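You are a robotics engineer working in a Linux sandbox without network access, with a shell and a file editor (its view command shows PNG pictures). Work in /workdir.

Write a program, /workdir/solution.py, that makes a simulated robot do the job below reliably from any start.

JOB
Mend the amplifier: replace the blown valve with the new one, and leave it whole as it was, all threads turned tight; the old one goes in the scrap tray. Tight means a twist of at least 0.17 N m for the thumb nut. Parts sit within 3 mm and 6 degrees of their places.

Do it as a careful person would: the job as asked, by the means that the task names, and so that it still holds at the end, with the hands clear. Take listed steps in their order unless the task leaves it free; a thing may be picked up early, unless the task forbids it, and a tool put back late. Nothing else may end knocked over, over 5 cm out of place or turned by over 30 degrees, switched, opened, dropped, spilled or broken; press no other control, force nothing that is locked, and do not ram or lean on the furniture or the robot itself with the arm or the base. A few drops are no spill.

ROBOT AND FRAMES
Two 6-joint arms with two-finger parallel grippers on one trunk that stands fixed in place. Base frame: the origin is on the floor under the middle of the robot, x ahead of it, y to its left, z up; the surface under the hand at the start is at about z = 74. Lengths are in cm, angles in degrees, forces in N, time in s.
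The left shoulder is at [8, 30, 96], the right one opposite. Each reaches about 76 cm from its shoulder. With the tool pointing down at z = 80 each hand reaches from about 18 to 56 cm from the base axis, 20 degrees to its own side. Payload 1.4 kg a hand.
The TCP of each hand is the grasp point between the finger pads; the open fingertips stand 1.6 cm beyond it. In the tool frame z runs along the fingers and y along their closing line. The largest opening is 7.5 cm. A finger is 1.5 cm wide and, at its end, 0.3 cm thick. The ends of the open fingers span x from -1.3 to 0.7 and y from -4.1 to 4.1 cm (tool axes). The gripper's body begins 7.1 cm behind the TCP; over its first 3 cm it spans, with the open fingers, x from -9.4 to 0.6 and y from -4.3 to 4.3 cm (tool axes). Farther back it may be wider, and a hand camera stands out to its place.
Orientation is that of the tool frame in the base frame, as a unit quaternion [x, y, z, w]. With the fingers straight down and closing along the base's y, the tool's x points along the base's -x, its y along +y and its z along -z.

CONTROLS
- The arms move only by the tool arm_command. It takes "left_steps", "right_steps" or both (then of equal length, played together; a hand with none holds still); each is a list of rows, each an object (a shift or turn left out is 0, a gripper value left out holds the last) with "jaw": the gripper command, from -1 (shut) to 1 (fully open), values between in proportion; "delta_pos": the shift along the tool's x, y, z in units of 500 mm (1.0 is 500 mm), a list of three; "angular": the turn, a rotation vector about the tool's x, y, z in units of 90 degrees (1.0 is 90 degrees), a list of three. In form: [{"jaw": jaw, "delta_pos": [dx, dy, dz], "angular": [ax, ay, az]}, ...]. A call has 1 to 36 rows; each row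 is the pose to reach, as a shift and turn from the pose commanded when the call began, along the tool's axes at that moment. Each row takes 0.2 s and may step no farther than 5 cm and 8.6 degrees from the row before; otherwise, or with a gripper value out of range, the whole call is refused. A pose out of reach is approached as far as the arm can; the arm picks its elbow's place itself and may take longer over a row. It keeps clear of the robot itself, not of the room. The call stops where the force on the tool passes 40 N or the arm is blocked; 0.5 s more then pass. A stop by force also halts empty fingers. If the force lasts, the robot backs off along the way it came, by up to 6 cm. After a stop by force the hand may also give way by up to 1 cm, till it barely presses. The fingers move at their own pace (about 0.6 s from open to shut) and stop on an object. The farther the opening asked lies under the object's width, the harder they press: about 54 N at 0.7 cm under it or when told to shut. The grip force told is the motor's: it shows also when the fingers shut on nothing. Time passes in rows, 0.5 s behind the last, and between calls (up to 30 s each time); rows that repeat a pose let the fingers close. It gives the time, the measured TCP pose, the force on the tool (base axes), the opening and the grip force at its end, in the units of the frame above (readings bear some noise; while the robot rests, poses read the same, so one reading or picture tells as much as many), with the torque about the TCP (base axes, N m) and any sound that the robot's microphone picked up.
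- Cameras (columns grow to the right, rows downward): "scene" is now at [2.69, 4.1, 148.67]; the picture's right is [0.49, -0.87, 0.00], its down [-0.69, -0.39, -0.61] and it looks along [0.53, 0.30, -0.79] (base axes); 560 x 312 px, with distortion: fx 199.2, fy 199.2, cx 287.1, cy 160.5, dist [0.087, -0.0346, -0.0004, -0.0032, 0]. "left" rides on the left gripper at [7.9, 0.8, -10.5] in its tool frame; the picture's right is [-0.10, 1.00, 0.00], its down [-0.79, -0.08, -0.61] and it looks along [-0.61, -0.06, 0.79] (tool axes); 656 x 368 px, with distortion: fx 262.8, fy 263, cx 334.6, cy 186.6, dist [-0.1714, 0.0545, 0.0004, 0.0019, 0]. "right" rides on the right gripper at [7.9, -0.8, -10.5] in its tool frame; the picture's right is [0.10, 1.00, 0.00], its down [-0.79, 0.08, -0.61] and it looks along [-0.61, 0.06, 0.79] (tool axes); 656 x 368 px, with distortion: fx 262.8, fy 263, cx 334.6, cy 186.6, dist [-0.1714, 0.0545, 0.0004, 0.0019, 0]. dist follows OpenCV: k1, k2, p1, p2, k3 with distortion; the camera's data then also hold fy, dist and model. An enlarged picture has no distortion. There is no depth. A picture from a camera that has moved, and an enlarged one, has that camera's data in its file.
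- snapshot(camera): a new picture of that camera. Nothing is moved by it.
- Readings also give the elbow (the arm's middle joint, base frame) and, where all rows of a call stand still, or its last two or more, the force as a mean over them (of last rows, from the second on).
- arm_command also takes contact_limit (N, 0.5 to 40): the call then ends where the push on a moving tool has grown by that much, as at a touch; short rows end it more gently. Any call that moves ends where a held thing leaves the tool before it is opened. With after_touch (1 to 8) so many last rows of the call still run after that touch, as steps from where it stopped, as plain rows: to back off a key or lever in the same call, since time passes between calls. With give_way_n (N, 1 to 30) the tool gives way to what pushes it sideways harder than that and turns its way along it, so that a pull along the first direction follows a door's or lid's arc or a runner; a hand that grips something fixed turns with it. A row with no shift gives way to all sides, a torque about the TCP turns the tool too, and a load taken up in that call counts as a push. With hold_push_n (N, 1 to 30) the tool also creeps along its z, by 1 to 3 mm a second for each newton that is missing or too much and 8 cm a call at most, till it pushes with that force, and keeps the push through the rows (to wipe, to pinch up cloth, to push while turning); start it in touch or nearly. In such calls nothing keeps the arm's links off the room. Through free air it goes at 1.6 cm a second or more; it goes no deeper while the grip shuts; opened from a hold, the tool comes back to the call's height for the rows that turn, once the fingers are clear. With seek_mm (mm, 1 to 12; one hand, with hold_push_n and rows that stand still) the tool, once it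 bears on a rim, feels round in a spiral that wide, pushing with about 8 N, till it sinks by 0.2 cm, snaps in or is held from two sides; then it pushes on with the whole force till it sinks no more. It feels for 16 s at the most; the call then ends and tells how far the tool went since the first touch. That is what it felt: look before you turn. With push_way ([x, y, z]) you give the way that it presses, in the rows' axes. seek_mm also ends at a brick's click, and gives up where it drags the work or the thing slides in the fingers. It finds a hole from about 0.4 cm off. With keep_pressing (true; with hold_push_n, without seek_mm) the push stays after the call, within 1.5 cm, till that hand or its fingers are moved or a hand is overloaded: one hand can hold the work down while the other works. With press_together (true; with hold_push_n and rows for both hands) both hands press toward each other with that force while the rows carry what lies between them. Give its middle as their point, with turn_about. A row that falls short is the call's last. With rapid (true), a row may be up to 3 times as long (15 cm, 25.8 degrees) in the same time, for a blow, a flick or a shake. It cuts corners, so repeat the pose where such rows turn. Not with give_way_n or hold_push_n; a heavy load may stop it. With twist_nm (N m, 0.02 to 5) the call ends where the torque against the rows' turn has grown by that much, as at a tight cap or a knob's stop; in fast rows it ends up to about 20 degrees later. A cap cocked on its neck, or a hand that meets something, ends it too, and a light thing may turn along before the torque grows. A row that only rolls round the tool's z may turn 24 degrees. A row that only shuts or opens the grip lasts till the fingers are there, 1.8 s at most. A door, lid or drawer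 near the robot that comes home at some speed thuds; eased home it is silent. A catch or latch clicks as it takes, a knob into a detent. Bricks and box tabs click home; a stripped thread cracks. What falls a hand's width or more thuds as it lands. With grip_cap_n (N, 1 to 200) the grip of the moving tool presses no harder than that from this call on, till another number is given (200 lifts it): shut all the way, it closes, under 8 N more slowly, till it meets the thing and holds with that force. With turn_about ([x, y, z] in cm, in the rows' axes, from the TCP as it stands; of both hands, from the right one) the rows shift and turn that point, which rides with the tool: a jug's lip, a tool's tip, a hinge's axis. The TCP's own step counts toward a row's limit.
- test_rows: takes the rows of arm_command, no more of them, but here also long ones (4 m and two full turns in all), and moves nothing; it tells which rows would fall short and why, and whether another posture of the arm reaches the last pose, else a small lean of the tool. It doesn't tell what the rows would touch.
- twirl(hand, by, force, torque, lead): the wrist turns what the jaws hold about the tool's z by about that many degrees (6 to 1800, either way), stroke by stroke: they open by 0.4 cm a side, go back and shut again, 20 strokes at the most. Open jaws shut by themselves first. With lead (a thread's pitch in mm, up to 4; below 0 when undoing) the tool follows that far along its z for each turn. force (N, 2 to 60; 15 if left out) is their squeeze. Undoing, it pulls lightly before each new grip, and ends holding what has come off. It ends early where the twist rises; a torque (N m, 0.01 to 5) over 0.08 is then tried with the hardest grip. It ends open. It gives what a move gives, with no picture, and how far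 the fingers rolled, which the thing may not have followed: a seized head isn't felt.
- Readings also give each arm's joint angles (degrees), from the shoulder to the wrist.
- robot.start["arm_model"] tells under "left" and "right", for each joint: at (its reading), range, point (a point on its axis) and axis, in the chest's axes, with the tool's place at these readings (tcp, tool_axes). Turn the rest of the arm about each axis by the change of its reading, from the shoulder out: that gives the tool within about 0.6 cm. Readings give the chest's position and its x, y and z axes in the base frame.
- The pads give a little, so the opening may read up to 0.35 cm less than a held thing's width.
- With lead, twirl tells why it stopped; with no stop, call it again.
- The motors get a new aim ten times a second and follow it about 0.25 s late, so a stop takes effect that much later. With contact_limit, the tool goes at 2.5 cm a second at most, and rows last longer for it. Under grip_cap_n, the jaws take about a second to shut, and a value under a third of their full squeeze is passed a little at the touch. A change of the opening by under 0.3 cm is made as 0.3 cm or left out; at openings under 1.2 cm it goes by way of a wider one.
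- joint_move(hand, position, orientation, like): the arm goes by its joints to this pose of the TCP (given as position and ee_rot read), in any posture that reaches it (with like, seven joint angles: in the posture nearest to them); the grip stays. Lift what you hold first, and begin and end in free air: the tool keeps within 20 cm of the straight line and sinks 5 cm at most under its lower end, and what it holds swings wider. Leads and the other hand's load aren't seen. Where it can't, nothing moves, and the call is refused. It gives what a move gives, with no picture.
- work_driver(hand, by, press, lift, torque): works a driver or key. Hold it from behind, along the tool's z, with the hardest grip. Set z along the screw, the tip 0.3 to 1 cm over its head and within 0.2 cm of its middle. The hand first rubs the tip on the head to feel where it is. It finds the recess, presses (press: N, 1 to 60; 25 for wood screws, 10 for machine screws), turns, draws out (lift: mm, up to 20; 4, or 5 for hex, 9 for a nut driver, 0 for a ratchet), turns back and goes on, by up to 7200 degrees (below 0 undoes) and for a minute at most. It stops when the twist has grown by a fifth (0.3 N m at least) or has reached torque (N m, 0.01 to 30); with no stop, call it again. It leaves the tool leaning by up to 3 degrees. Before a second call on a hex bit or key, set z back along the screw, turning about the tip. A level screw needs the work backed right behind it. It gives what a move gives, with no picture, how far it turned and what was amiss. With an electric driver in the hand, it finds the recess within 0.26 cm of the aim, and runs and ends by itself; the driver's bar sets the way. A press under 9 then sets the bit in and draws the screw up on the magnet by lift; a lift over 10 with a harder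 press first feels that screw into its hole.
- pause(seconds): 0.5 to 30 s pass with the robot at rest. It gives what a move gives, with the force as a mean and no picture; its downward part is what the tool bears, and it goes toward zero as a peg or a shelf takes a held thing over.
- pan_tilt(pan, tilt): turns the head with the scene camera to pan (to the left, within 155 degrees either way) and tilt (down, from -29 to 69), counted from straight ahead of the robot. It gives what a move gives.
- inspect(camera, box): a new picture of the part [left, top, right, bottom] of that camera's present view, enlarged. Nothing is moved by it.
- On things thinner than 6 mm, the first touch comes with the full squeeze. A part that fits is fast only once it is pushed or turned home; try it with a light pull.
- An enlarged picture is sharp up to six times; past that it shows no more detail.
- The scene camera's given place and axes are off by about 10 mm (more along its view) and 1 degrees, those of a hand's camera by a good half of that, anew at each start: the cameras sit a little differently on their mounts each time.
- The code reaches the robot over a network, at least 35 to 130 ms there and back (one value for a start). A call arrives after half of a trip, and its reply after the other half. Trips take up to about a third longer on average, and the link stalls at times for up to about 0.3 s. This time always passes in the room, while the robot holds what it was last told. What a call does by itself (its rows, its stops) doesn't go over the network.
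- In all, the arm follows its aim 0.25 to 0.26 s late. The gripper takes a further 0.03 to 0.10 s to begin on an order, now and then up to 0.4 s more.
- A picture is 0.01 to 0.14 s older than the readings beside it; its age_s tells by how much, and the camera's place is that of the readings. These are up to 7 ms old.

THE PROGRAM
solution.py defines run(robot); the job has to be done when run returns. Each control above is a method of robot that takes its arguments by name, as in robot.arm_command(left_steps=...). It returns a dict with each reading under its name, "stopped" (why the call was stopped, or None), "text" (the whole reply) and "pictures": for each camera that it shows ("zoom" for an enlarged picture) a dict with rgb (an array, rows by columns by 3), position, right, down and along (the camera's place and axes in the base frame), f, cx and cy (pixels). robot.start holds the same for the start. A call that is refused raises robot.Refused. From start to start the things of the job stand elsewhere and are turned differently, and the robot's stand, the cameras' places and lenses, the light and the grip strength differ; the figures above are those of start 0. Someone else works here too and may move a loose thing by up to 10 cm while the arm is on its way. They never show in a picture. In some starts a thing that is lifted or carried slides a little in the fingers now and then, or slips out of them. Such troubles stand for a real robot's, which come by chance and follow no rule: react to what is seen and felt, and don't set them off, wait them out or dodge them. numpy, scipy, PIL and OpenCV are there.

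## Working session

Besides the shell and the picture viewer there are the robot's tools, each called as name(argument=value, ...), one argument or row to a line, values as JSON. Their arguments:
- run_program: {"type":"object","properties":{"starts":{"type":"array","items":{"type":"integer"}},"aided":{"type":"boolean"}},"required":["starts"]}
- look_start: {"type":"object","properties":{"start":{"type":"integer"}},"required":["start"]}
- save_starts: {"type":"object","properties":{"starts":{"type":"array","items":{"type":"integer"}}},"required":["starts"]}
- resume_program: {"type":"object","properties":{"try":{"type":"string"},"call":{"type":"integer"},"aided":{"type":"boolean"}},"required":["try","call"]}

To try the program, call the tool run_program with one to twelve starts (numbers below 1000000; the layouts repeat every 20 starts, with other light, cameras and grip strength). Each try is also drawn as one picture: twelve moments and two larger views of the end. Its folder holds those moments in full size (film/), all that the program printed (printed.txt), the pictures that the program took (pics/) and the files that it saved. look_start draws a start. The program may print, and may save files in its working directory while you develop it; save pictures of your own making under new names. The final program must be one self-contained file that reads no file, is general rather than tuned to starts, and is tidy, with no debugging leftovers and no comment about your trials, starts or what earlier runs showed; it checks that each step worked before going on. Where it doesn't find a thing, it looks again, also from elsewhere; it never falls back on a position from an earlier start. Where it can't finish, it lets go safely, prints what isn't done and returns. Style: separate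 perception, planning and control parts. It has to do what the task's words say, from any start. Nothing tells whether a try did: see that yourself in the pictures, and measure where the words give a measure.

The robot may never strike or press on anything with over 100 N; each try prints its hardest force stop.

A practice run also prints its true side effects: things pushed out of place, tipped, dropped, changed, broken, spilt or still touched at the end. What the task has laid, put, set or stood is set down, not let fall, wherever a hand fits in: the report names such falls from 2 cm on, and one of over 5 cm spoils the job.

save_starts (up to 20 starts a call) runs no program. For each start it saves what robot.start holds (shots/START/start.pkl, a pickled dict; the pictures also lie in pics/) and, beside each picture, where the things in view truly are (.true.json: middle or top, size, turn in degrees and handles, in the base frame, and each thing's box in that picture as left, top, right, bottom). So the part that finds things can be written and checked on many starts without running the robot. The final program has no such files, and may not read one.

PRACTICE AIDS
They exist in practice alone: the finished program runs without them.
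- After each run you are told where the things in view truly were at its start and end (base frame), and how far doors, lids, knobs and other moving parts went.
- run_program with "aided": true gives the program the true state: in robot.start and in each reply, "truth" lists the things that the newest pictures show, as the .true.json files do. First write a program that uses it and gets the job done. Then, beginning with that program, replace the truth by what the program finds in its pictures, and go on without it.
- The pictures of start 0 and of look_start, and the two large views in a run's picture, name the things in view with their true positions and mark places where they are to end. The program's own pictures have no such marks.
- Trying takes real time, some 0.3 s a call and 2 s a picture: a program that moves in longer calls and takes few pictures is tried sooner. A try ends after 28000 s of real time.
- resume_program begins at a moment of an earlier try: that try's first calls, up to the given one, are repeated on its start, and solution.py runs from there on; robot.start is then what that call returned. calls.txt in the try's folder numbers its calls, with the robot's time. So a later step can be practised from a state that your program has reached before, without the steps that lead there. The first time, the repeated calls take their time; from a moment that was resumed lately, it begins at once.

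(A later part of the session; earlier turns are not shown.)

```bash
cd /workdir/dev; cat p5_control.py
```

```text
# =============================================================================
# Control: the robot's calls, and moves to true poses
# =============================================================================

class Trouble(Exception):
    """A step did not work."""


class Rig:
    """The robot, its latest readings and its cameras."""

    def __init__(self, robot):
        self.robot, self.readings = robot, dict(robot.start)
        self.lenses, self.sounds = dict(robot.start["pictures"]), ""
        self.calibration = Calibration()
        self.arms = {hand: Arm(self, hand) for hand in HANDS}

    def call(self, name, **arguments):
        before = {hand: arm.joints for hand, arm in self.arms.items()}
        try:
            reply = getattr(self.robot, name)(**arguments)
        except self.robot.Refused as refusal:
            raise Trouble(f"the robot refused {name}: {refusal}") from refusal
        self.readings.update(reply)
        self.sounds += str(reply.get("heard") or "")
        for hand, arm in self.arms.items():
            if np.abs(arm.joints - before[hand]).max() > 0.15:
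                self.calibration.arm_moved(hand, arm.joints - before[hand])
        return reply

    def place_view(self, view):
        view.pose = self.calibration.true_camera(view.camera, view.reported, view.joints)
        return view

    def camera(self, camera):
        if camera == "scene":
            return self.calibration.true_camera(camera, camera_pose(self.lenses[camera]), None)
        return self.arms[camera].pose @ self.calibration.mount[camera]

    def picture(self, camera, points=None, margin=8):
        """A view of the whole field, or enlarged to some base-frame points."""
        lens = self.lenses[camera]
        size = np.array(lens["rgb"].shape[1::-1], float)
        low, high = np.zeros(2), size
        if points is not None:
            local = apply(inverse(self.camera(camera)), points)
            flat = np.clip(local[:, :2] / np.maximum(local[:, 2:], 1), -1.5, 1.5)
            k1, k2 = lens.get("dist", (0, 0))[:2]
            square = (flat ** 2).sum(1, keepdims=True)
            pixels = lens["f"] * flat * (1 + k1 * square + k2 * square ** 2) + [lens["cx"], lens["cy"]]
            low, high = np.clip(pixels.min(0) - margin, 0, size), np.clip(pixels.max(0) + margin, 0, size)
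            half = size * np.clip(((high - low) / size).max(), 1 / 6, 1) / 2
            middle = np.clip((low + high) / 2, half, size - half)
            low, high = middle - half, middle + half
        picture = self.call("inspect", camera=camera, box=[int(v) for v in np.rint(np.r_[low, high])])["pictures"]["zoom"]
        view = View(picture)
        view.camera, view.joints = camera, self.arms[camera].joints if camera in HANDS else None
        return self.place_view(view)

    def overview(self, pan):
        """Turn the head and take a picture of its whole field."""
        self.call("pan_tilt", pan=pan, tilt=57.0)
        self.lenses["scene"] = self.call("snapshot", camera="scene")["pictures"]["scene"]
        return self.picture("scene")


class Arm:
    """One arm. Poses given to it are true ones; `aim` is what its motors were last told."""

    OPEN = 7.5
    STIFFNESS = np.array([80, 80, 80, 10, 10, 10])  # N m per radian

    def __init__(self, rig, hand):
        self.rig, self.hand = rig, hand
        self.aim = self.read
        self.droop = np.zeros(6)

    def reading(self, name):
        return np.array(self.rig.readings[f"{self.hand}_{name}"], float)

    @property
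    def read(self):
        return shift(self.reading("position")) @ turn(Rotation.from_quat(self.reading("ee_rot")).as_rotvec())

    @property
    def joints(self):
        q, side = self.reading("joint angles"), SIDE[self.hand]
        return np.array([-side * q[0], q[1], q[3], q[4], side * (q[5] - 90), -side * q[6]])

    @property
    def true_joints(self):
        return self.joints + self.rig.calibration.joint_errors(self.hand)

    @property
    def pose(self):
        return self.rig.calibration.true_tool(self.hand, self.read, self.joints)

    @property
    def opening(self):
        return float(self.reading("width"))

    def aim_for(self, pose):
        return self.aim_at(self.rig.calibration.joints_for(self.hand, pose) + self.droop)

    def aim_at(self, joints):
        return arm_frames(self.hand, np.clip(joints, JOINT_RANGE[:, 0] + 0.5, JOINT_RANGE[:, 1] - 0.5))[-1]

    def play(self, aims, opening=None, expected="torque grew", **options):
        """Send motor poses as rows. Returns False if the expected kind of stop ended them."""
        for first in range(0, len(aims), 36):
            rows = []
            for aim in aims[first:first + 36]:
                twist = to_twist(inverse(self.aim) @ aim)
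                rows.append({"delta_pos": (twist[:3] / 50).tolist(), "angular": (twist[3:] * 2 / np.pi).tolist()})
                if opening is not None:
                    rows[-1]["jaw"] = float(np.clip(2 * opening / self.OPEN - 1, -1, 1))
            reply = self.rig.call("arm_command", **{self.hand + "_steps": rows}, **options)
            self.aim = self.read if reply["stopped"] or "out of reach" in reply["text"] else aim
            if expected in str(reply["stopped"]):
                return False
            if reply["stopped"]:
                raise Trouble(f"the {self.hand} arm was stopped ({reply['stopped']})")
        return True

    def follow(self, poses, step=3.5, opening=None, rest=0, **options):
        """Go through true poses on straight lines, at most `step` cm a row."""
        aims, last = [], self.aim
        for pose in poses:
            goal = self.aim_for(pose)
            twist = to_twist(inverse(last) @ goal)
            distance, angle = gap(last, goal)
            count = max(1, int(np.ceil(max(distance / step, angle / 8.2))))
            aims += [last @ from_twist(twist * (i + 1) / count) for i in range(count)]
            last = goal
        self.play(aims + aims[-1:] * rest, opening, **options)

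    def move(self, pose, **options):
        self.follow([pose], **options)

    def trim(self, pose, gain):
        """Learn from how far the joints have stayed short of a pose that they were told."""
        calibration = self.rig.calibration
        goal, told = calibration.joints_for(self.hand, pose), solve_arm(self.hand, self.aim)[0]
        self.droop = np.clip(told - goal + gain * (goal - calibration.joints_for(self.hand, self.pose)), -3, 3)

    def settle(self, pose, point=(0, 0, 0), distance=0.07, angle=0.5, tries=5):
        """Nudge the joints against their friction till a point of the tool is where `pose` has it."""
        for _ in range(tries):
            near = np.linalg.norm(apply(self.pose, point) - apply(pose, point)) < distance
            if near and gap(self.pose, pose)[1] < angle or self.reading("contact_force")[2] > 10:
                return
            self.trim(pose, 0.9)
            self.play([self.aim_for(pose)])

    def relax(self):
        """Stop pressing on whatever the hand touches."""
        self.droop = np.zeros(6)
        self.move(self.pose, step=0.5)

    def give(self, pose, point, force):
        """The degrees by which the joints give when the tool presses down with a force at a base-frame point."""
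        joints = self.rig.calibration.joints_for(self.hand, pose)
        torques = joint_twists(self.hand, joints).T @ np.r_[-force * UP, np.cross(point, -force * UP)] / 100
        return np.degrees(torques / self.STIFFNESS)

    def push(self, pose, point, force):
        """Press down with a force at a base-frame point, without letting the tool leave `pose`."""
        pressed = self.rig.calibration.joints_for(self.hand, pose) + self.give(pose, point, force)
        told = np.linspace(solve_arm(self.hand, self.aim)[0], pressed, 5)
        self.play([self.aim_at(joints) for joints in told[[1, 2, 3, 4, 4, 4]]], expected="blocked")

    def close(self, force):
        self.play([self.aim], 0, grip_cap_n=force)

    def open(self, opening):
        """Open the fingers, and wait till they have let go."""
        for _ in range(3):
            self.play([self.aim], opening)
            if self.opening > opening - 0.45:
                return
        raise Trouble(f"the {self.hand} hand does not open")

    def grips(self, width, slack=0.5):
        return abs(self.opening - width) < slack and self.reading("gripper_force") > 4
```

```bash
cd /workdir/dev; cat p7_plan.py
```

```text
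# =============================================================================
# Planning: grasps
# =============================================================================

def pinch_at(height, heading, tilt):
    """Tool poses that pinch a thing's z axis at a height."""
    return tool_pose(np.multiply.outer(height, UP), heading, tilt) @ shift(-PINCH)


def fingertips_at(height, heading, tilt):
    """Tool poses that pinch a thing's z axis with the fingertips reaching down to a height."""
    tools = pinch_at(0.0, heading, tilt)
    tips = apply(tools, [(0.72, 0, 1.37), (-0.48, 0, 1.55)])
    return raised(tools, height - tips[..., 2].min(-1))


def backed_off(tool, distance):
    """The tool drawn back as steeply as it can be without its fingers sweeping sideways."""
    closing = tool[..., :3, 1]
    return shift(distance * unit(UP - closing[..., 2:] * closing)) @ tool


def valve_grasps():
    rings = ((5.5, np.arange(15, 106, 15)), (4.1, np.arange(45, 106, 15)), (2.1, np.arange(30, 166, 15)))
    return np.concatenate([pinch_at(height, 0, np.r_[tilts, -tilts]) for height, tilts in rings])


def all_round(heights, headings, steepest, spins):
    """Pinches of a thing's z axis at every tilt, deep and shallow, in rows of those alike but for a spin."""
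    grasps = pinch_at(*combinations(heights, headings, np.arange(-steepest, steepest + 1, 5)))
    return turn_z(np.arange(0, 360, 360 / spins)) @ np.concatenate([grasps, grasps @ shift(0, 0, -0.3)])[:, None]


@dataclass
class Handling:
    """How a part is gripped and put on the amplifier."""

    grasps: np.ndarray  # tool poses in the part's frame
    rescues: np.ndarray  # many more of them, for a part that lies badly
    width: float        # between the fingers
    force: float        # of the grip
    lift: float         # rise that frees it from the amplifier
    catches: tuple      # heights over its seat at which it may catch on the way down
    capture: float      # how far off it may be and still go on
    spins: bool = False  # its turn about its own axis does not matter
    snaps: bool = False  # it needs a firm push
    slides: float = 0.0  # below this height it may be slid about to find its way

    @property
    def opening(self):
        return self.width + 1.35


NUT_HANDLING = Handling(fingertips_at(0.35, 0, np.arange(10, 36, 5)), all_round(0.8, 0, 180, 72),
                        2.4, 30, 4.0, (1.3,), 0.12, spins=True)
CAGE_HANDLINGS = [Handling(pinch_at(11.9, *combinations((heading - 180, heading), np.arange(-30, 41, 10))),
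                           all_round(11.9, heading, 55, 2), width, 200, 13.5, (9.6, 1.6), 0.2, slides=3.0)
                  for heading, width in ((90, 4.8), (180, 1.4))]
BAR_HANDLING = Handling(fingertips_at(0.18, *combinations((0, 180), np.arange(-20, 36, 5))), all_round(0.6, 0, 55, 2),
                        1.75, 35, 5.0, (3.1, 1.8), 0.13, slides=4.0)
SHIELD_HANDLING = Handling(pinch_at(7.3, *combinations(np.arange(0, 360, 15), (10, 20, 30))),
                           all_round(6.5, 0, 120, 72), 4.05, 30, 13.0, (2.9, 1.45), 0.25, snaps=True)
VALVE_HANDLING = Handling(valve_grasps(), all_round((2.1, 4.1, 5.8), 0, 150, 72),
                          3.0, 25, 7.5, (1.35,), 0.14, spins=True, snaps=True)
HOVER = 4.5


@dataclass
class Place:
    """The poses that a thing may have somewhere, and the rise that takes it clear of there."""

    poses: np.ndarray
    lift: float = HOVER
    costs: np.ndarray = 0.0
    steepest: float = 180.0


@dataclass
class Hold:
    """A hand with one of a thing's grasps."""

    hand: str
    grasp: int


@dataclass
class Transfer:
    """The holds that take a thing from one pose to another, and what that costs."""

    holds: list
    start: np.ndarray
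    end: np.ndarray
    cost: float


def other_hand(hand):
    return HANDS[1 - HANDS.index(hand)]


def strain(margin):
    """The cost of working near the joints' limits."""
    return np.where(margin > 3, 0.012 * np.maximum(25 - margin, 0) ** 2, np.inf)


def crowding(room):
    """The cost of working near other things."""
    return np.where(room > 0.2, 8 * np.maximum(1.2 - room, 0) ** 2, np.inf)


def brink(table, points):
    """The cost of leaving a thing that can roll near the table's edge."""
    return 0.08 * np.maximum(12 - table.lookup(table.inland, points, 0), 0) ** 2


def clearing(world, thing):
    """The rise that takes a thing clear of the amplifier."""
    if world.fitted(thing):
        return thing.handling.lift
    rises = np.arange(HOVER, 15, 0.5)
    centres = apply(inverse(world.chassis.pose) @ raised(thing.pose, rises), thing.balls[:, :3])
    room = np.min([solid.distance(centres) for solid in world.shape(world.chassis)], axis=0) - thing.balls[:, 3]
    return rises[np.argmax(room.min(1) > 0.3)]


def hand_balls(opening):
    return np.vstack([finger_balls(opening), LINK_BALLS[6]])


def keep_off(radii):
    """How far the centres of balls keep from things. Fingertips may come nearer than the rest."""
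    return radii - 0.35 * (radii < 0.45)


def sunk(tools, rows):
    """How much too near the table balls come that ride with the tool."""
    return TABLE + 0.2 - (tools[..., 2, :3] @ rows[:, :3].T + tools[..., 2, 3:] - keep_off(rows[:, 3])).min(-1)


# =============================================================================
# Planning: room and routes
# =============================================================================

class Space:
    """What one arm has to keep clear of."""

    def __init__(self, world, hand, without=(), extra=()):
        self.hand, self.table, self.calibration = hand, world.table, world.calibration
        self.bodies = [(np.eye(4), TRUNK), *extra] + [
            (thing.pose, thing.bulk) for thing in world.present()
            if thing not in without and thing.carrier is not world.arms[hand]]

    def distance(self, points):
        """How far points are from things other than the table."""
        flat = points.reshape(-1, 3)
        distance = self.table.distance(flat) + 0.3
        for pose, solids in self.bodies:
            local, corners = apply(inverse(pose), flat), corners_of(solids)
            near = np.flatnonzero(((local > corners.min(0) - 11) & (local < corners.max(0) + 11)).all(1))
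            for solid in solids if len(near) else ():
                distance[near] = np.minimum(distance[near], solid.distance(local[near]))
        return distance.reshape(points.shape[:-1])

    def room_at(self, joints, opening, load=np.zeros((0, 4))):
        """The arm's least clearance in each posture."""
        centres, radii = arm_balls(self.hand, joints, opening, load)
        distance = np.minimum(self.distance(centres), centres[..., 2] - TABLE)
        return (distance - keep_off(radii)).min(-1)

    def room(self, tools, opening, load=np.zeros((0, 4))):
        return self.room_at(solve_arm(self.hand, tools)[0], opening, load)

    def room_to_work(self, tools, opening, lift):
        """The least room on the way to each tool pose and away from it."""
        passed = [backed_off(tools, back) for back in (0, 1.5, HOVER)] + [raised(tools, lift)]
        return np.min([self.room(poses, opening) for poses in passed], axis=0)

    def margin(self, tools, lift):
        passed = (tools, raised(tools, lift), backed_off(tools, min(lift, HOVER)))
        return np.min([self.calibration.margin(self.hand, poses) for poses in passed], axis=0)

    def vias(self, ends):
        """Poses to go by: above and behind both ends, and high in front of the shoulder."""
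        base = arm_base(self.hand)
        outward = (ends[:, :3, 3] - base) * [1, 1, 0]
        near = [shift(rise * UP - pull * unit(outward)) @ ends
                for pull, rise in zip(*combinations((0, 7, 15), (0, 5, 11, 19))) if pull or rise]
        bearings, reach, rise, tilt = combinations(np.linspace(*bearing(outward), 3), (30, 42), (8, 18), (25, 60))
        high = shift(base) @ turn_z(bearings) @ tool_pose(np.column_stack([reach, 0 * reach, rise]), 0, tilt)
        vias = np.concatenate([*near, ends @ shift(0, 0, -7), high])
        return vias[self.calibration.margin(self.hand, vias) > 2]

    def route(self, start, goal, opening, load, wanted):
        """Tool poses from start to goal, closer together where there is less room, or None."""
        ends = np.array([start, goal])
        joints = solve_arm(self.hand, np.concatenate([ends, self.vias(ends)]))[0]
        weighted = joints * (0.7, 0.7, 0.6, 0.4, 0.3, 0.2)
        end_room, legs = self.room_at(joints[:2], opening, load), {}

        def leg(a, b):
            count = int(np.linalg.norm(weighted[a] - weighted[b])) + 2
            postures = np.linspace(joints[a], joints[b], count)
            tools, room = arm_frames(self.hand, postures)[-1], self.room_at(postures, opening, load)
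            needed = (end_room - 0.25 + 0.12 * cdist(tools[:, :3, 3], ends[:, :3, 3])).min(1)
            return (tools, room) if (room >= np.minimum(wanted, needed)).all() else None

        lengths = cdist(weighted, weighted) + 4
        for _ in range(400):
            previous = dijkstra(lengths, indices=0, return_predecessors=True)[1]
            if previous[1] < 0:
                break
            nodes = [1]
            while nodes[0]:
                nodes.insert(0, previous[nodes[0]])
            for pair in zip(nodes, nodes[1:]):
                legs[pair] = legs.get(pair) or leg(*pair)
                if legs[pair] is None:
                    lengths[pair] = lengths[pair[::-1]] = np.inf
                    break
            else:
                return [tool for pair in zip(nodes, nodes[1:]) for tool in paced(*legs[pair])]
        return None


def paced(tools, room):
    """Every so many of a path's poses, so that each makes one row."""
    chosen, last = [], tools[0]
    for tool, following, space in zip(tools[1:], tools[2:], room[1:]):
        distance, angle = gap(last, following)
        if distance > np.clip(space, 1.5, 4.6) or angle > 7.8:
            chosen.append(tool)
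            last = tool
    return chosen + [tools[-1]]


# =============================================================================
# Planning: passing a valve from hand to hand
# =============================================================================

class HandOvers:
    """Which grasps of a valve can follow each other, and where."""

    SPINS, BACK, COST = np.arange(0, 360, 30), 6.0, 14.0

    def __init__(self, calibration, handling):
        self.calibration, self.handling = calibration, handling
        x, y, z, heading, slope = combinations((33, 41), (-12, 0, 12), (100, 109), self.SPINS, np.arange(15, 180, 30))
        middles = shift(x, y, z) @ turn_z(heading) @ turn_y(slope) @ shift(0, 0, -4)
        self.poses = middles[:, None] @ turn_z(self.SPINS)
        grasps = handling.grasps
        self.strain = {hand: np.array([self.strain_of(hand, self.poses @ grasp) for grasp in grasps]) for hand in HANDS}
        self.crowding = np.full((len(grasps), len(grasps), len(self.SPINS)), np.inf)
        heights = apply(grasps, PINCH)[:, 2]
        for a, b in np.argwhere(heights[:, None] > heights + 1.9):
            self.crowding[a, b] = crowding(self.room_between(grasps[a], turn_z(self.SPINS) @ grasps[b]) - 0.25)
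            self.crowding[b, a] = np.roll(self.crowding[a, b, ::-1], 1)

    def strain_of(self, hand, tools):
        margins = [self.calibration.margin(hand, tools @ shift(0, 0, -back)) for back in (0, self.BACK)]
        return strain(np.minimum(*margins) - 3)

    def room_between(self, first, seconds):
        """The least gap between two hands at the valve, also while either backs away."""
        rows = hand_balls(self.handling.opening - 0.5)
        rooms = []
        for back_a, back_b in ((0, 0), (2.5, 0), (0, 2.5)):
            a = apply(first @ shift(0, 0, -back_a), rows[:, :3])
            b = apply(seconds @ shift(0, 0, -back_b), rows[:, :3])
            gaps = cdist(b.reshape(-1, 3), a).reshape(len(b), len(a), len(a)) - rows[:, 3] - rows[:, 3:]
            rooms.append(gaps.min((1, 2)))
        return np.min(rooms, axis=0)

    def table(self):
        """The cost of passing between each grasp of the left hand and each of the right."""
        costs = np.full(self.crowding.shape, np.inf)
        for a, b, k in np.argwhere(np.isfinite(self.crowding)):
            both = self.strain["left"][a] + np.roll(self.strain["right"][b], -k, axis=1)
            costs[a, b, k] = np.partition(both.ravel(), 8)[8] + self.crowding[a, b, k] + self.COST
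        return costs.min(2)

    def choices(self, giver, taker, in_hand):
        """The giver's poses and the taker's turns about the valve, the best first."""
        costs = self.strain_of(giver.hand, self.poses @ inverse(in_hand))[..., None] + np.stack(
            [np.roll(self.strain[taker.hand][taker.grasp], -k, axis=1) + self.crowding[giver.grasp, taker.grasp, k]
             for k in range(len(self.SPINS))], -1)
        costs += 0.1 * (self.poses[..., 2, 3, None] - 100)
        for index in np.argsort(costs, axis=None)[:min(300, np.isfinite(costs).sum())]:
            middle, spin, k = np.unravel_index(index, costs.shape)
            yield self.poses[middle, spin], turn_z(self.SPINS[k])


# =============================================================================
# Planning: shifting a thing that lies badly
# =============================================================================

@dataclass
class Rescue:
    """A way to take a thing just as it lies. `grasp` holds once the fingers have squared it."""

    cost: float
    hand: str
    grasp: np.ndarray
    tool: np.ndarray
    opening: float


@dataclass
class Rake:
    """Shut fingers laid over a lying valve. It is to roll against the level direction `out`."""

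    hand: str
    tool: np.ndarray
    out: np.ndarray


class Rescuer:
    """Finds how to take a thing that no usual grasp suits, and where to leave it handier."""

    TILTS = np.arange(-35, 76, 5)

    def __init__(self, world, thing, without=()):
        self.world, self.thing, self.handling, self.lift = world, thing, thing.handling, clearing(world, thing)
        self.spaces = {hand: Space(world, hand, [thing, *without]) for hand in HANDS}

    def endings(self, grasps):
        """The thing on the table for each grasp and tilt of the tool, and how far from upright that is."""
        poses = tool_pose((0, 0, 0), 0, self.TILTS) @ inverse(grasps)[:, None]
        poses = raised(poses, TABLE + 0.3 - apply(poses, corners_of(self.thing.solids))[..., 2].min(-1))
        off = np.abs(angle_between(poses[..., :3, 2], UP)[..., None] - self.thing.slopes)
        costs = np.where(off < 16, (off / 6) ** 2 + self.thing.slopes / 2, np.inf).min(-1)
        return poses, np.where(sunk(poses @ grasps[:, None], hand_balls(self.handling.opening)) < 0, costs, np.inf)

    def pinches(self, hand, skew):
        """The best few rescues by a hand whose fingers are turned by `skew` against the thing."""
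< truncated lines 336-456 >
...)
        usable[usable] = Space(self.world, hand).room(tools[usable], 7.5) > room
        tools, costs, chosen = tools[usable], costs[usable], []
        joints, novelty = solve_arm(hand, tools)[0], np.full(len(tools), 90.0)
        for _ in range(min(count, len(tools))):
            chosen.append(np.argmin(costs - 0.08 * novelty))
            novelty = np.minimum(novelty, np.linalg.norm(joints - joints[chosen[-1]], axis=1))
        return tools[chosen]

    def seat(self, part, steepest=41.0):
        handling = part.handling
        spins = turn_z(np.arange(0, 360, 10) if handling.spins else np.zeros(1))
        return Place(self.world.chassis.pose @ part.seat @ spins, handling.lift, steepest=steepest)

    def socket(self):
        """The new valve's seat, for any hand that can put it in."""
        return self.seat(self.world.new_valve, 76.0)

    def whereabouts(self, thing):
        """The `Hold` that a thing is in, or the place from which it can be taken."""
        if thing.carrier in self.world.arms.values():
            return Hold(thing.carrier.hand, thing.grasp)
        costs = 0.0 if thing.handling.spins else 60.0 * (np.arange(len(thing.spins)) > 0)
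        steepest = 41.0 if self.world.fitted(thing) else 180.0
        return Place(thing.pose @ thing.spins, clearing(self.world, thing), costs, steepest)

    def in_tray(self):
        """A valve on the tray's floor, lying or with one end raised a little."""
        x, heading, slope, spin = combinations((-1.5, 0, 1.5), np.arange(0, 360, 20), (62, 76, 90, 104),
                                               np.arange(0, 360, 20))
        poses = shift(x, 0, 0) @ turn_z(heading) @ turn_y(slope) @ shift(0, 0, -4) @ turn_z(spin)
        corners = apply(poses, corners_of(self.world.old_valve.solids))
        room = ((6.1, 4.6) - np.abs(corners[..., :2])).min((1, 2))
        poses = self.world.tray.pose @ raised(poses, TRAY_FLOOR - corners[..., 2].min(1))
        costs = crowding(room - 0.5) + np.abs(slope - 90) / 6
        return Place(poses[np.isfinite(costs)], costs=costs[np.isfinite(costs)])

    def options(self, space, thing, grasps, place):
        """For each grasp, the cost and the index of the pose that suits it best at a place."""
        tools, opening = place.poses @ grasps[:, None], thing.handling.opening
        tilt, slant = angle_between(tools[..., :3, 2], -UP), np.abs(tools[..., 2, 1])
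        costs = place.costs + 12 * slant ** 2 + np.abs(tilt - 12) / (8 if place.steepest < 180 else 30)
        possible = (tilt < place.steepest) & (sunk(tools, LINK_BALLS[6]) < 0)
        costs[possible] += strain(space.margin(tools[possible], place.lift))
        costs[~possible] = np.inf
        totals, random = np.full(costs.shape, np.inf), np.random.default_rng(0)
        for scatter in (1, 4, 16, 64):
            order = np.argsort(costs + random.exponential(scatter, costs.shape), axis=1)
            batch = (order.argsort(axis=1) < max(40, 400 // len(grasps))) & np.isfinite(costs)
            if batch.any():
                totals[batch] = costs[batch] + crowding(space.room_to_work(tools[batch], opening, place.lift))
                costs[batch] = np.inf
            if np.isfinite(totals).any():
                break
        return totals.min(1), totals.argmin(1)

    def transfer(self, thing, goal, without=(), liked=None):
        """The best way to take a thing from where it is to a place, or None."""
        source = self.whereabouts(thing)
        grasps, held = thing.handling.grasps.copy(), isinstance(source, Hold)
        holds = [Hold(hand, grasp) for hand in HANDS for grasp in range(len(grasps))]
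        spaces = [Space(self.world, hand, (thing, *without)) for hand in HANDS]
        if held:
            grasps[source.grasp] = inverse(thing.offset)
            first = np.where([hold == source for hold in holds], 0, np.inf)
        else:
            first, starts = np.hstack([self.options(space, thing, grasps, source) for space in spaces])
            first -= [6 * (hold == liked) for hold in holds]
        last, ends = np.hstack([self.options(space, thing, grasps, goal) for space in spaces])
        between, previous = np.where(np.eye(len(holds)), 0, np.inf), None
        if thing.handling is VALVE_HANDLING and (first + last).min() > first.min() + last.min() + HandOvers.COST:
            between, previous = self.passing
        totals = first[:, None] + between + last
        a, b = np.unravel_index(totals.argmin(), totals.shape)
        if not np.isfinite(totals[a, b]):
            return None
        chain = [b]
        while chain[0] != a:
            chain.insert(0, previous[a, chain[0]])
        start = thing.pose if held else source.poses[int(starts[a])]
        return Transfer([holds[i] for i in chain], start, goal.poses[int(ends[b])], totals[a, b])

    def rescue(self, thing):
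        """A way to take a thing, unless it is in a hand, and the pose to leave it in; or None."""
        rescuer, arm = Rescuer(self.world, thing), thing.carrier
        for rescue in [Rescue(0, arm.hand, inverse(thing.offset), arm.pose, 0)] if arm else rescuer.rescues()[:12]:
            place = rescuer.place(rescue.hand, rescue.grasp)
            if len(place.poses):
                (cost,), (index,) = self.options(rescuer.spaces[rescue.hand], thing, rescue.grasp[None], place)
                if np.isfinite(cost):
                    return rescue, place.poses[index]
        return None

    def rake(self, valve):
        """How to lay a hand on a valve that lies far off, so as to roll it nearer; or None."""
        hand = min(HANDS, key=lambda one: np.linalg.norm(valve.middle() - arm_base(one)))
        away, across = valve.middle() - arm_base(hand), unit(np.cross(valve.pose[:3, 2], UP))
        space, out = Space(self.world, hand, [valve]), across * np.sign(across @ away)
        ahead = apply(shift(-3 * out) @ valve.pose, valve.balls[:, :3])
        if away @ out < 50 or space.distance(ahead).min() < 1.8 or brink(space.table, ahead).max() > 4:
            return None
        station, beyond, heading, tilt, roll = combinations(
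            (2.1, 3.6), np.arange(0.7, 2.7, 0.15), np.arange(-30, 31, 6), np.arange(55, 81, 5), (-90, 90))
        heights = 1.7 - beyond * np.tan(np.radians(82 - tilt)) / 2
        tips = apply(valve.pose, np.outer(station, UP)) + np.outer(beyond, out) + np.outer(heights, UP)
        tools = tool_pose(tips, bearing(out) + heading, tilt) @ turn_z(roll) @ shift(-FINGERTIP)
        room = np.min([space.room(shift(np.outer(-back * beyond, out)) @ tools, 0) for back in (0, 1, 2)], axis=0)
        costs = np.abs(heading) / 20 + np.abs(tilt - 70) / 20 - 4 * beyond + crowding(room - 0.2)
        costs[space.margin(tools, HOVER) < 1] = np.inf
        return Rake(hand, tools[costs.argmin()], out) if np.isfinite(costs.min()) else None

    def hand_over(self, thing, giver, taker):
        """The valve's pose for the giver, and the same turned for the taker's grasp."""
        grasp, opening = VALVE_HANDLING.grasps[taker.grasp], VALVE_HANDLING.opening
        giver_space, taker_space = (Space(self.world, hold.hand, [thing]) for hold in (giver, taker))
        for pose, spin in self.hand_overs.choices(giver, taker, thing.offset):
            giving, taking = (tool @ shift(0, 0, np.array([0, -HandOvers.BACK]))
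                              for tool in (pose @ inverse(thing.offset), pose @ spin @ grasp))
            if min(giver_space.room(giving, opening).min(), taker_space.room(taking, opening).min()) < 3:
                continue
            (a, radii), (b, _) = (arm_balls(hold.hand, solve_arm(hold.hand, tools[0])[0], opening - 0.5)
                                  for hold, tools in ((giver, giving), (taker, taking)))
            if (cdist(a, b) - radii - radii[:, None] - 1.5 * (np.maximum(radii, radii[:, None]) > 3.5)).min() > 0.2:
                return pose, spin
        return None

    def strokes(self, nut, hold=None):
        """The hold and the widest sweep of turns (low, high) in which a nut can be worked."""
        handling, spins, best = nut.handling, np.arange(0, 720, 5), None
        poses = self.world.chassis.pose @ nut.seat @ turn_z(spins[:72])
        for option in [hold] if hold else [Hold(hand, i) for hand in HANDS for i in range(len(handling.grasps))]:
            space, tools = Space(self.world, option.hand, [nut]), poses @ handling.grasps[option.grasp]
            margin = space.margin(tools, 2.6)
            usable = margin > np.clip(margin.max() / 3, 3.5, 11)
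            usable[usable] = space.room(tools[usable], handling.opening) > 0.2
            runs, count = ndimage.label(np.tile(usable, 2))
            for sweep in (spins[runs == label] for label in range(1, count + 1)):
                tools = self.world.chassis.pose @ nut.seat @ turn_z(sweep.mean()) @ handling.grasps[option.grasp]
                worth = min(np.ptp(sweep), 220) - 2 * angle_between(tools[:3, 2], -UP)
                if np.ptp(sweep) >= 50 and space.margin(tools, HOVER) > 3 and (best is None or worth > best[0]):
                    best = worth, option, sweep[0], sweep[-1]
        return best and best[1:]

    def fetching_arm(self):
        """Balls where an arm will be when it picks up the new valve."""
        world, valve = self.world, self.world.new_valve
        if not valve.known or valve.carrier is not None:
            return None
        parts = [*world.covers, world.old_valve]
        plan = self.transfer(valve, self.socket(), parts)
        ways = [(plan.holds[0].hand, plan.start @ VALVE_HANDLING.grasps[plan.holds[0].grasp])] if plan else [
            (rescue.hand, rescue.tool) for rescue in Rescuer(world, valve, parts).rescues()]
        return next((Balls(*arm_balls(hand, solve_arm(hand, tool)[0], 7.5)) for hand, tool in ways), None)

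    def seat_holds(self, part):
        """The costs and holds, one for a hand at most, in which a cover goes on or off its seat."""
        world, grasps = self.world, part.handling.grasps
        outer = world.covers[:world.covers.index(part) + 1]
        costs = {hand: self.options(Space(world, hand, outer), part, grasps, self.seat(part))[0] for hand in HANDS}
        return [(2 * cost.min(), Hold(hand, cost.argmin())) for hand, cost in costs.items() if np.isfinite(cost.min())]

    def holds_for(self, part):
        """The costs and holds in which a cover may be brought to the table."""
        if not self.world.fitted(part):
            return [] if part.carrier is None or part.grasp is None else [(0, Hold(part.carrier.hand, part.grasp))]
        if part in self.world.nuts:
            strokes = self.strokes(part)
            return [(0, strokes[0])] if strokes else []
        return self.seat_holds(part)

    def choose_cage_handling(self):
        """Take the cage by the ends of its handle if that is easy, or else by its sides."""
        cage, before, costs = self.world.cage, self.world.cage.handling, []
        if cage.carrier in self.world.arms.values():
            return
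        for cage.handling in CAGE_HANDLINGS:
            costs.append(min((cost for cost, _ in self.seat_holds(cage)), default=np.inf) - 7 * (cage.handling is before))
        cage.handling = CAGE_HANDLINGS[np.argmin(costs)]
        if cage.handling is not before:
            cage.bias = np.eye(4)

    def spot_for(self, part, hold, poses, taken, fetching_arm):
        """The cost and the best of some poses on the table for a cover in a hold."""
        table, seat = self.world.table, (self.world.chassis.pose @ part.seat)[:3, 3]
        space, grasp = Space(self.world, hold.hand, [part], taken), part.handling.grasps[hold.grasp]
        footprint = part.balls[part.balls[:, 2] == part.balls[0, 2]]
        room = table.lookup(table.free(), apply(poses, footprint[:, :3]), 0).min(1) - footprint[0, 3]
        poses, room = poses[room > 0.6], room[room > 0.6]
        costs = strain(space.margin(poses @ grasp, HOVER) - 3)
        poses, room, costs = (values[np.isfinite(costs)] for values in (poses, room, costs))
        centres = apply(poses, footprint[:, :3])
        room = np.minimum(room, space.distance(centres).min(1) - footprint[0, 3])
        costs += 0.6 * np.maximum(4.5 - room, 0) ** 2 + 0.15 * np.linalg.norm(poses[:, :3, 3] - seat, axis=1)
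        costs += np.abs(solve_arm(hold.hand, poses @ grasp)[0][:, 5]) / 90
        costs += brink(table, poses[:, :3, 3]) * (len(part.slopes) > 1)
        if fetching_arm:
            tops = (centres + UP * np.ptp(part.balls[:, 2])).reshape(-1, 3)
            costs += 5 * np.clip(7 - fetching_arm.distance(tops).reshape(centres.shape[:2]).min(1), 0, 5)
        place = Place(poses[room > 0.6], costs=costs[room > 0.6])
        if not len(place.poses):
            return np.inf, None
        (cost,), (index,) = self.options(space, part, grasp[None], place)
        return cost, place.poses[index]

    def allot_spots(self):
        """Choose a spot on the bare table for each cover that is not lying there yet."""
        world, table = self.world, self.world.table
        points = table.points[::2, ::2][(table.free() > 2)[::2, ::2]]
        points = points[np.linalg.norm(points - world.chassis.pose[:3, 3], axis=1) < 42]
        lattice = (shift(points)[:, None] @ turn_z(np.arange(0, 360, 15))).reshape(-1, 4, 4)
        fetching_arm, taken, self.spots = self.fetching_arm(), [], {}
        for part in (world.cage, *world.nuts, world.shield, world.bar):
            lowest = np.inf
            for hold_cost, hold in self.holds_for(part):
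                cost, pose = self.spot_for(part, hold, lattice, taken, fetching_arm)
                if hold_cost + cost < lowest:
                    lowest, self.spots[part] = hold_cost + cost, pose
            if part in self.spots:
                taken.append((self.spots[part], part.bulk))

    def spot(self, part):
        spins = turn_z(np.arange(0, 360, 15) if part.handling.spins else np.zeros(1))
        return Place(raised(self.spots[part], 0.4) @ spins) if part in self.spots else None


class HoleSearch:
    """Where a hole may be, given the tries that have missed it. A part skids a little as it lands."""

    def __init__(self, centre, capture):
        offsets = np.column_stack(combinations(*[np.linspace(-4.5, 4.5, 25) * capture] * 2))
        square = (offsets ** 2).sum(1) / capture ** 2
        self.points, self.capture, self.skid = centre + offsets, capture, np.zeros(2)
        self.belief = np.exp(-square / 2.5) + 0.05 * np.exp(-square / 12)

    def reached_from(self, starts, skid):
        distances = np.min([cdist(starts + part * skid, self.points) for part in np.linspace(0, 1, 7)], axis=0)
        return np.exp(-(distances / self.capture) ** 4)

    def best(self):
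        return self.points[np.argmax(self.reached_from(self.points, 0.7 * self.skid) @ self.belief)]

    def missed(self, start, end):
        self.belief *= 1 - 0.65 * self.reached_from(start[None], end - start)[0]
        self.skid = (self.skid + end - start) / 2
```

```bash
cd /workdir/dev; cat hooks.py rp.py mk.py; grep -n "reported\|CAMERA_MOUNT" p*.py
```

```text
# ---- development hooks ----
import base64, pickle, sys, time, traceback, zlib
np.set_printoptions(precision=2, suppress=True, linewidth=190)
LOG, VIEWS, DEPTH, JOB = [], [], [0], []
TRACE = []
def note(*a):
    t = JOB[0].rig.readings.get('time_s', 0)
    TRACE.append('%4d %6.1f ' % (len(LOG) + BASE[0], t) + '  ' * DEPTH[0] + ' '.join(map(str, a)))
    with open('trace.txt', 'a') as f: f.write(TRACE[-1] + '\n')
BASE = [0]
_call = Rig.call
def _logged(self, name, **k):
    r = _call(self, name, **k)
    LOG.append((name, k, {a: b for a, b in r.items() if a != 'pictures'}))
    if r.get('stopped'): note('!! stopped:', r['stopped'])
    if 'out of reach' in r.get('text', ''): note('!! OUT OF REACH', [l for l in r['text'].split('\n') if 'out of reach' in l][0][50:200])
    if r.get('heard'): note('heard', r['heard'])
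    return r
Rig.call = _logged
_pic = Rig.picture
def _logpic(self, camera, *a, **k):
    v = _pic(self, camera, *a, **k); v.n = len(LOG) + BASE[0]
    W = JOB[0].world
    VIEWS.append(dict(n=v.n, jpg=cv2.imencode('.png', v.rgb.astype(np.uint8))[1], f=v.f, centre=v.centre, pose=v.pose.copy(), reported=v.reported, camera=camera, joints=v.joints,
        tools={h: a.pose for h, a in self.arms.items()}, openings={h: a.opening for h, a in self.arms.items()}, amp=self.calibration.amplifier, mount=dict(self.calibration.mount),
        truth=LOG[-1][2].get('truth'), state=get_state(JOB[0], False), readings={a: b for a, b in self.readings.items() if a not in ('pictures', 'truth', 'text', 'arm_model')}))
    return v
Rig.picture = _logpic
def tw(T):
    t = to_twist(T); return np.r_[t[:3], np.degrees(t[3:])]
def truth_of(name):
    for _, _, r in LOG[:-3:-1]:
        found = [t for t in r.get('truth') or [] if t['name'] == name and 'centre' in t]
        if found: return found
    return []
MID = {'thumb nut': 0.65, 'guard cage': 6.3, 'keeper bar': 0.4, 'valve shield': 4.4, 'blown valve': 4.0, 'new valve': 4.0, 'scrap tray': 1.5, 'valve stand': 0.9}
def versus(thing):
    if thing is None or thing.name not in MID or thing.offset is None or (thing.carrier is not None and not JOB[0].world.chassis.known): return ''
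    mine = apply(thing.pose, (0, 0, MID[thing.name])); ts = truth_of(thing.name)
    if not ts: return '%s at %s' % (thing.name, mine)
    t = min(ts, key=lambda t: np.linalg.norm(mine - t['centre']))
    return '%s at %s err %s tilt %.1f/%s' % (thing.name, mine, mine - t['centre'], angle_between(thing.pose[:3, 2], UP), t.get('tilt'))
def brief(x):
    if isinstance(x, Thing): return x.name
    if isinstance(x, Arm): return x.hand
    if isinstance(x, Hold): return '%s%d' % (x.hand[0], x.grasp)
    if isinstance(x, Transfer): return '>'.join(map(brief, x.holds)) + ' cost %.1f' % x.cost
    if isinstance(x, Rescue): return '%s cost %.0f open %.1f pinch %s tilt %.0f' % (x.hand, x.cost, x.opening, apply(x.grasp, PINCH), angle_between(x.tool[:3, 2], -UP))
    if isinstance(x, Fit): return 'fit %.2f/%.0f' % (x.support, x.amount)
    if isinstance(x, View): return 'view%d' % x.n
    if isinstance(x, np.ndarray) and x.shape == (4, 4): return '@%s' % np.round(x[:3, 3], 1)
    if isinstance(x, (tuple, list)): return '(' + ','.join(map(brief, x[:4])) + ')'
    if isinstance(x, (float, np.floating)): return '%.2f' % x
    if isinstance(x, (int, str, bool, np.integer, np.bool_, type(None), np.ndarray)): return str(x)
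    return '.'
def traced(cls, name, enter=True, check=False):
    if not hasattr(cls, name): return
    f = getattr(cls, name)
    def g(self, *a, **k):
        head = name + '(' + ', '.join(map(brief, a)) + ')'; t0 = time.process_time()
        if enter: note(head)
        DEPTH[0] += 1
        try: r = f(self, *a, **k)
        finally: DEPTH[0] -= 1
        thing = next((x for x in a if isinstance(x, Thing)), None); cpu = time.process_time() - t0
        if not enter or check: note('  ->' if enter else head + ' ->', brief(r) if r is not None or not check else '', versus(thing) if check else '', 'cpu %.1f' % cpu if cpu > 1.5 and not enter else '')
        return r
    setattr(cls, name, g)
for n in 'wake prepare take_off stand_up scrap fit_part fit_nut finish recover back_off give_up calibrate survey unscrew bring hand_over press_home check_seated screw_down'.split(): traced(Repair, n)
for n in 'grasp lift set_down mate rescue roll_nearer'.split(): traced(Repair, n, True, True)
for n in 'sight sight_load release find_on_seat find_in find_near look_closely seems_moved'.split(): traced(Repair, n, False, True)
for n in 'travel'.split(): traced(Repair, n, False)
_learn = Calibration.learn
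def _learned(self, view, fit):
    note('learn', view.camera, brief(fit), 'surprise %.1f' % self.surprise(view, fit)[2]); _learn(self, view, fit)
Calibration.learn = _learned
for n in 'observe_amplifier relearn_arm fit_fingers fit_resting fit_gripped fit_seated tray_is_filled'.split(): traced(World, n, False)
for n in 'transfer strokes pressing allot_spots rescue'.split(): traced(Planner, n, False)
for n in 'is_tight comes_off'.split(): traced(Wrench, n, False)
traced(HoleSearch, 'missed', False)
def _fitting(name):
    f = getattr(Fitting, name)
    def g(self, *a):
        f(self, *a); note(name, brief(a), '->', np.r_[self.place()[0], self.place()[1]], 'F', self.arm.reading('contact_force'), [(t['centre'], t['tilt']) for t in truth_of(self.part.name) if np.linalg.norm(self.part.middle() - t['centre']) < 4])
    setattr(Fitting, name, g)
for n in ('wiggle', 'lower'): _fitting(n)
_rc = Repair.raise_clear
def _raised(self, arm, thing, tool, height):
    lags = []; move = arm.move
    def m(pose, **k): move(pose, **k); lags.append(pose[2, 3] - arm.pose[2, 3])
    arm.move = m
    try: _rc(self, arm, thing, tool, height)
    finally: del arm.move; note('raise_clear', thing.name, height, 'lags', np.array(lags))
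Repair.raise_clear = _raised
_close = Arm.close
def _closed(self, force):
    _close(self, force); note('close', force, 'width %.2f grip %.1f' % (self.opening, self.reading('gripper_force')))
Arm.close = _closed
_push = Arm.push
def _pushed(self, pose, point, force):
    _push(self, pose, point, force); note('push', force, 'moved', tw(inverse(pose) @ self.pose)[3:], self.pose[:3, 3] - pose[:3, 3], 'F', self.reading('contact_force'))
Arm.push = _pushed
_stroke = Wrench.stroke
def _stroked(self, *a, **k):
    e = apply(self.arm.pose, PINCH) - apply(self.tool(), PINCH)
    r = _stroke(self, *a, **k); note('stroke', brief(a), 'off', e, 'w %.2f tz %.2f' % (self.arm.opening, self.arm.reading('torque')[2]), [(t['centre'][2], t['yaw'], t['tilt']) for t in truth_of('thumb nut') if np.linalg.norm(self.nut.middle() - t['centre']) < 3], 'h %.2f' % self.height); return r
Wrench.stroke = _stroked
_bias = Repair.learn_bias
def _biased(self, arm, part):
    _bias(self, arm, part); note('bias', tw(part.bias), versus(part))
Repair.learn_bias = _biased
_init = Trouble.__init__
def _troubled(self, *a):
    _init(self, *a); note('!! TROUBLE', *a)
Trouble.__init__ = _troubled
def everything(W): return [W.chassis, *W.covers, W.old_valve, W.new_valve, W.tray, W.stand]
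def get_state(J, table=True):
    W, g = J.world, J.rig; T = everything(W)
    def who(c): return c.hand if isinstance(c, Arm) else 'chassis' if c is W.chassis else None if c is None else 'cal'
    import copy
    return dict(cal=copy.deepcopy(g.calibration.__dict__), aims={h: (a.aim, a.droop) for h, a in g.arms.items()},
        things=[({k: v for k, v in t.__dict__.items() if k in ('known', 'offset', 'grasp', 'bias')}, who(t.carrier), t in W.things) for t in T],
        cage=int(W.cage.handling is CAGE_HANDLINGS[1]), uncluttered=W.uncluttered.copy() if table else None, spots={T.index(t): p for t, p in J.planner.spots.items()}, holds={T.index(t): (h.hand, int(h.grasp)) for t, h in J.holds.items()},
        table={k: getattr(W.table, k).astype(np.uint8) for k in ('bare', 'beyond', 'tops', 'bound', 'heights', 'inland') if hasattr(W.table, k)} if table else None,
        lenses={k: {a: (b if a != 'rgb' else b.shape) for a, b in v.items()} for k, v in g.lenses.items()})
def set_state(J, d):
    W, g = J.world, J.rig; T = everything(W); g.calibration.__dict__.update(d['cal'])
    for h, a in g.arms.items(): a.aim, a.droop = d['aims'][h]
    for t, (v, c, present) in zip(T, d['things']):
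        t.__dict__.update(v); t.carrier = {'chassis': W.chassis, 'cal': g.calibration, None: None, **g.arms}[c]
    W.things = [t for t, x in zip(T, d['things']) if x[2]]
    J.planner.spots = {T[i]: p for i, p in d['spots'].items()}; J.holds = {T[i]: Hold(*h) for i, h in d['holds'].items()}
    g.lenses = {k: {a: (b if a != 'rgb' else np.zeros(b, np.uint8)) for a, b in v.items()} for k, v in d['lenses'].items()}
    W.cage.handling = CAGE_HANDLINGS[d.get('cage', 0)]
    if d.get('uncluttered') is not None: W.uncluttered = d['uncluttered']
    if d['table']:
        for k, v in d['table'].items(): setattr(W.table, k, v.astype(bool if k in ('bare', 'beyond') else float))
        if 'heights' in d['table']:
            empty = W.table.heights[..., None] <= np.arange(W.table.distances.shape[2])
            if not empty.all(): W.table.distances = ndimage.distance_transform_edt(empty, (0.5, 0.5, 1))
RESUME, LAST, PATIENCE = None, 99, 99
class Enough(Exception): pass
def run(robot):
    if RESUME: robot.start.setdefault('pictures', {})
    J = Repair(Rig(robot)); JOB.append(J); first = 0; STATES = {}
    if RESUME:
        first, BASE[0], d = pickle.loads(zlib.decompress(base64.b64decode(RESUME))); set_state(J, d)
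    def wrapped(i, step):
        def f(thing):
            if i not in STATES: STATES[i] = (i, len(LOG) + BASE[0], get_state(J)); note('== step', i)
            if sum('TROUBLE' in l for l in TRACE) > PATIENCE: raise Enough()
            step(thing)
        return f
    def numbered(steps=J.steps()):
        i = -1
        for s in steps:
            i += s.vital and not s.label.startswith('picking')
            if first <= i <= LAST: yield Step(s.label, wrapped(i, s.action), s.thing, s.vital)
    J.steps = numbered
    try:
        undone = J.run(); print('undone:', undone, 'time', J.rig.readings['time_s'])
        STATES[LAST + 1] = (LAST + 1, len(LOG) + BASE[0], get_state(J))
    except Enough: print('enough')
    except Exception:
        note(traceback.format_exc()); print(traceback.format_exc()[-200:])
    pickle.dump((LOG, VIEWS, STATES), open('log.pkl', 'wb'))
"""replay helper: J=at(run,n) -> Repair object in the state of picture n (table from step states); view(n)"""
import sys,pickle,glob,os,time
sys.path.insert(0,'/workdir/dev'); import mk
exec(mk.source()); exec(open('/workdir/dev/dbg.py').read())
_h=open('/workdir/dev/hooks.py').read(); exec('def everything'+_h.split('def everything')[1].split('RESUME, LAST')[0])
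class Fake:
    class Refused(Exception): pass
    def __init__(s,r): s.start=dict(r,pictures={})
_cache={}
def log(run):
    if run not in _cache: _cache[run]=pickle.load(open(sorted(glob.glob('/workdir/runs/%s*/log.pkl'%run))[-1],'rb'))
    return _cache[run]
def at(run,n):
    L,V,S=log(run); v=[x for x in V if x['n']<=n][-1]; J=Repair(Rig(Fake(v['readings'])))
    st=[s for s in S.values() if s[1]<=n and 'heights' in s[2]['table']]; d=dict(v['state']); d['table']=max(st,key=lambda s:s[1])[2]['table'] if st else None
    d['uncluttered']=max(st,key=lambda s:s[1])[2].get('uncluttered') if st else None
    set_state(J,d)
    w=View(dict(rgb=cv2.imdecode(v['jpg'],1),f=v['f'],cx=v['centre'][0]+.5,cy=v['centre'][1]+.5,position=[0,0,0],along=[0,0,1],right=[1,0,0]),v['pose']); w.reported=v['reported']; w.camera=v['camera']; w.joints=v['joints']; w.n=v['n']; w.truth=v['truth']
    return J,w
def shown(J,w,things=None,**k):
    W=J.world; things=W.present() if things is None else things
    return overlay(w,[(t.pose,t.solids) for t in things],W.own_bodies(w)+[(t.pose,t.solids) for t in W.present() if t not in things],text=str(w.n),**k)
#!/usr/bin/env python3
"""mk.py final | mk.py dev [last=N] [patience=N] [resume=RUN:STEP] [extra.py]"""
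import sys,pickle,zlib,base64,glob,os
os.chdir('/workdir/dev')
MODS='p0_geometry p1_arm p2_fit p3_models p2b_search p4_calib p6_world p7_plan p5_control p8_skills'.split()
def source(): return ''.join(open(m+'.py').read() for m in MODS)
if __name__=='__main__':
    s=source()
    if sys.argv[1]=='dev':
        s+=open('hooks.py').read()
        for a in sys.argv[2:]:
            if a.endswith('.py'): s+='\n'+open(a).read(); continue
            k,v=a.split('=')
            if k=='resume':
                r,st=v.split(':'); d=glob.glob('/workdir/runs/%s*'%r)[0]; S=pickle.load(open(d+'/log.pkl','rb'))[2][int(st)]
                s+='\nRESUME=%r\n'%base64.b64encode(zlib.compress(pickle.dumps(S))).decode(); print('resume',os.path.basename(d),'call',S[1])
            else: s+='\n%s=%s\n'%(k.upper(),v)
    open('../solution.py','w').write(s); exec(compile(s,'solution.py','exec'),{'__name__':'__main__'}); os.system('date')
p2_fit.py:190:        self.reported = camera_pose(picture)
p2_fit.py:191:        self.pose = self.reported if pose is None else pose
p3_models.py:75:CAMERA_MOUNT = {hand: frame((7.92, 0.76 * side, -10.5), (-0.6087, -0.0597 * side, 0.7912), (-0.0975 * side, 0.9952, 0))
p4_calib.py:26:        self.mount = dict(CAMERA_MOUNT)
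p4_calib.py:73:    def true_camera(self, camera, reported, joints):
p4_calib.py:75:            return reported @ from_twist(self.state[self.HEAD])
p4_calib.py:76:        return self.true_tool(camera, reported @ inverse(CAMERA_MOUNT[camera]), joints) @ self.mount[camera]
p5_control.py:34:        view.pose = self.calibration.true_camera(view.camera, view.reported, view.joints)
p6_world.py:191:        view.pose = CAMERA_MOUNT[view.camera]
p6_world.py:209:        view.pose = calibration.true_camera(view.camera, view.reported, view.joints)
p7_plan.py:453:        cameras = attitudes @ CAMERA_MOUNT[hand]
p8_skills.py:57:            self.calibration.mount[arm.hand] = inverse(fit.pose) @ CAMERA_MOUNT[arm.hand]
```

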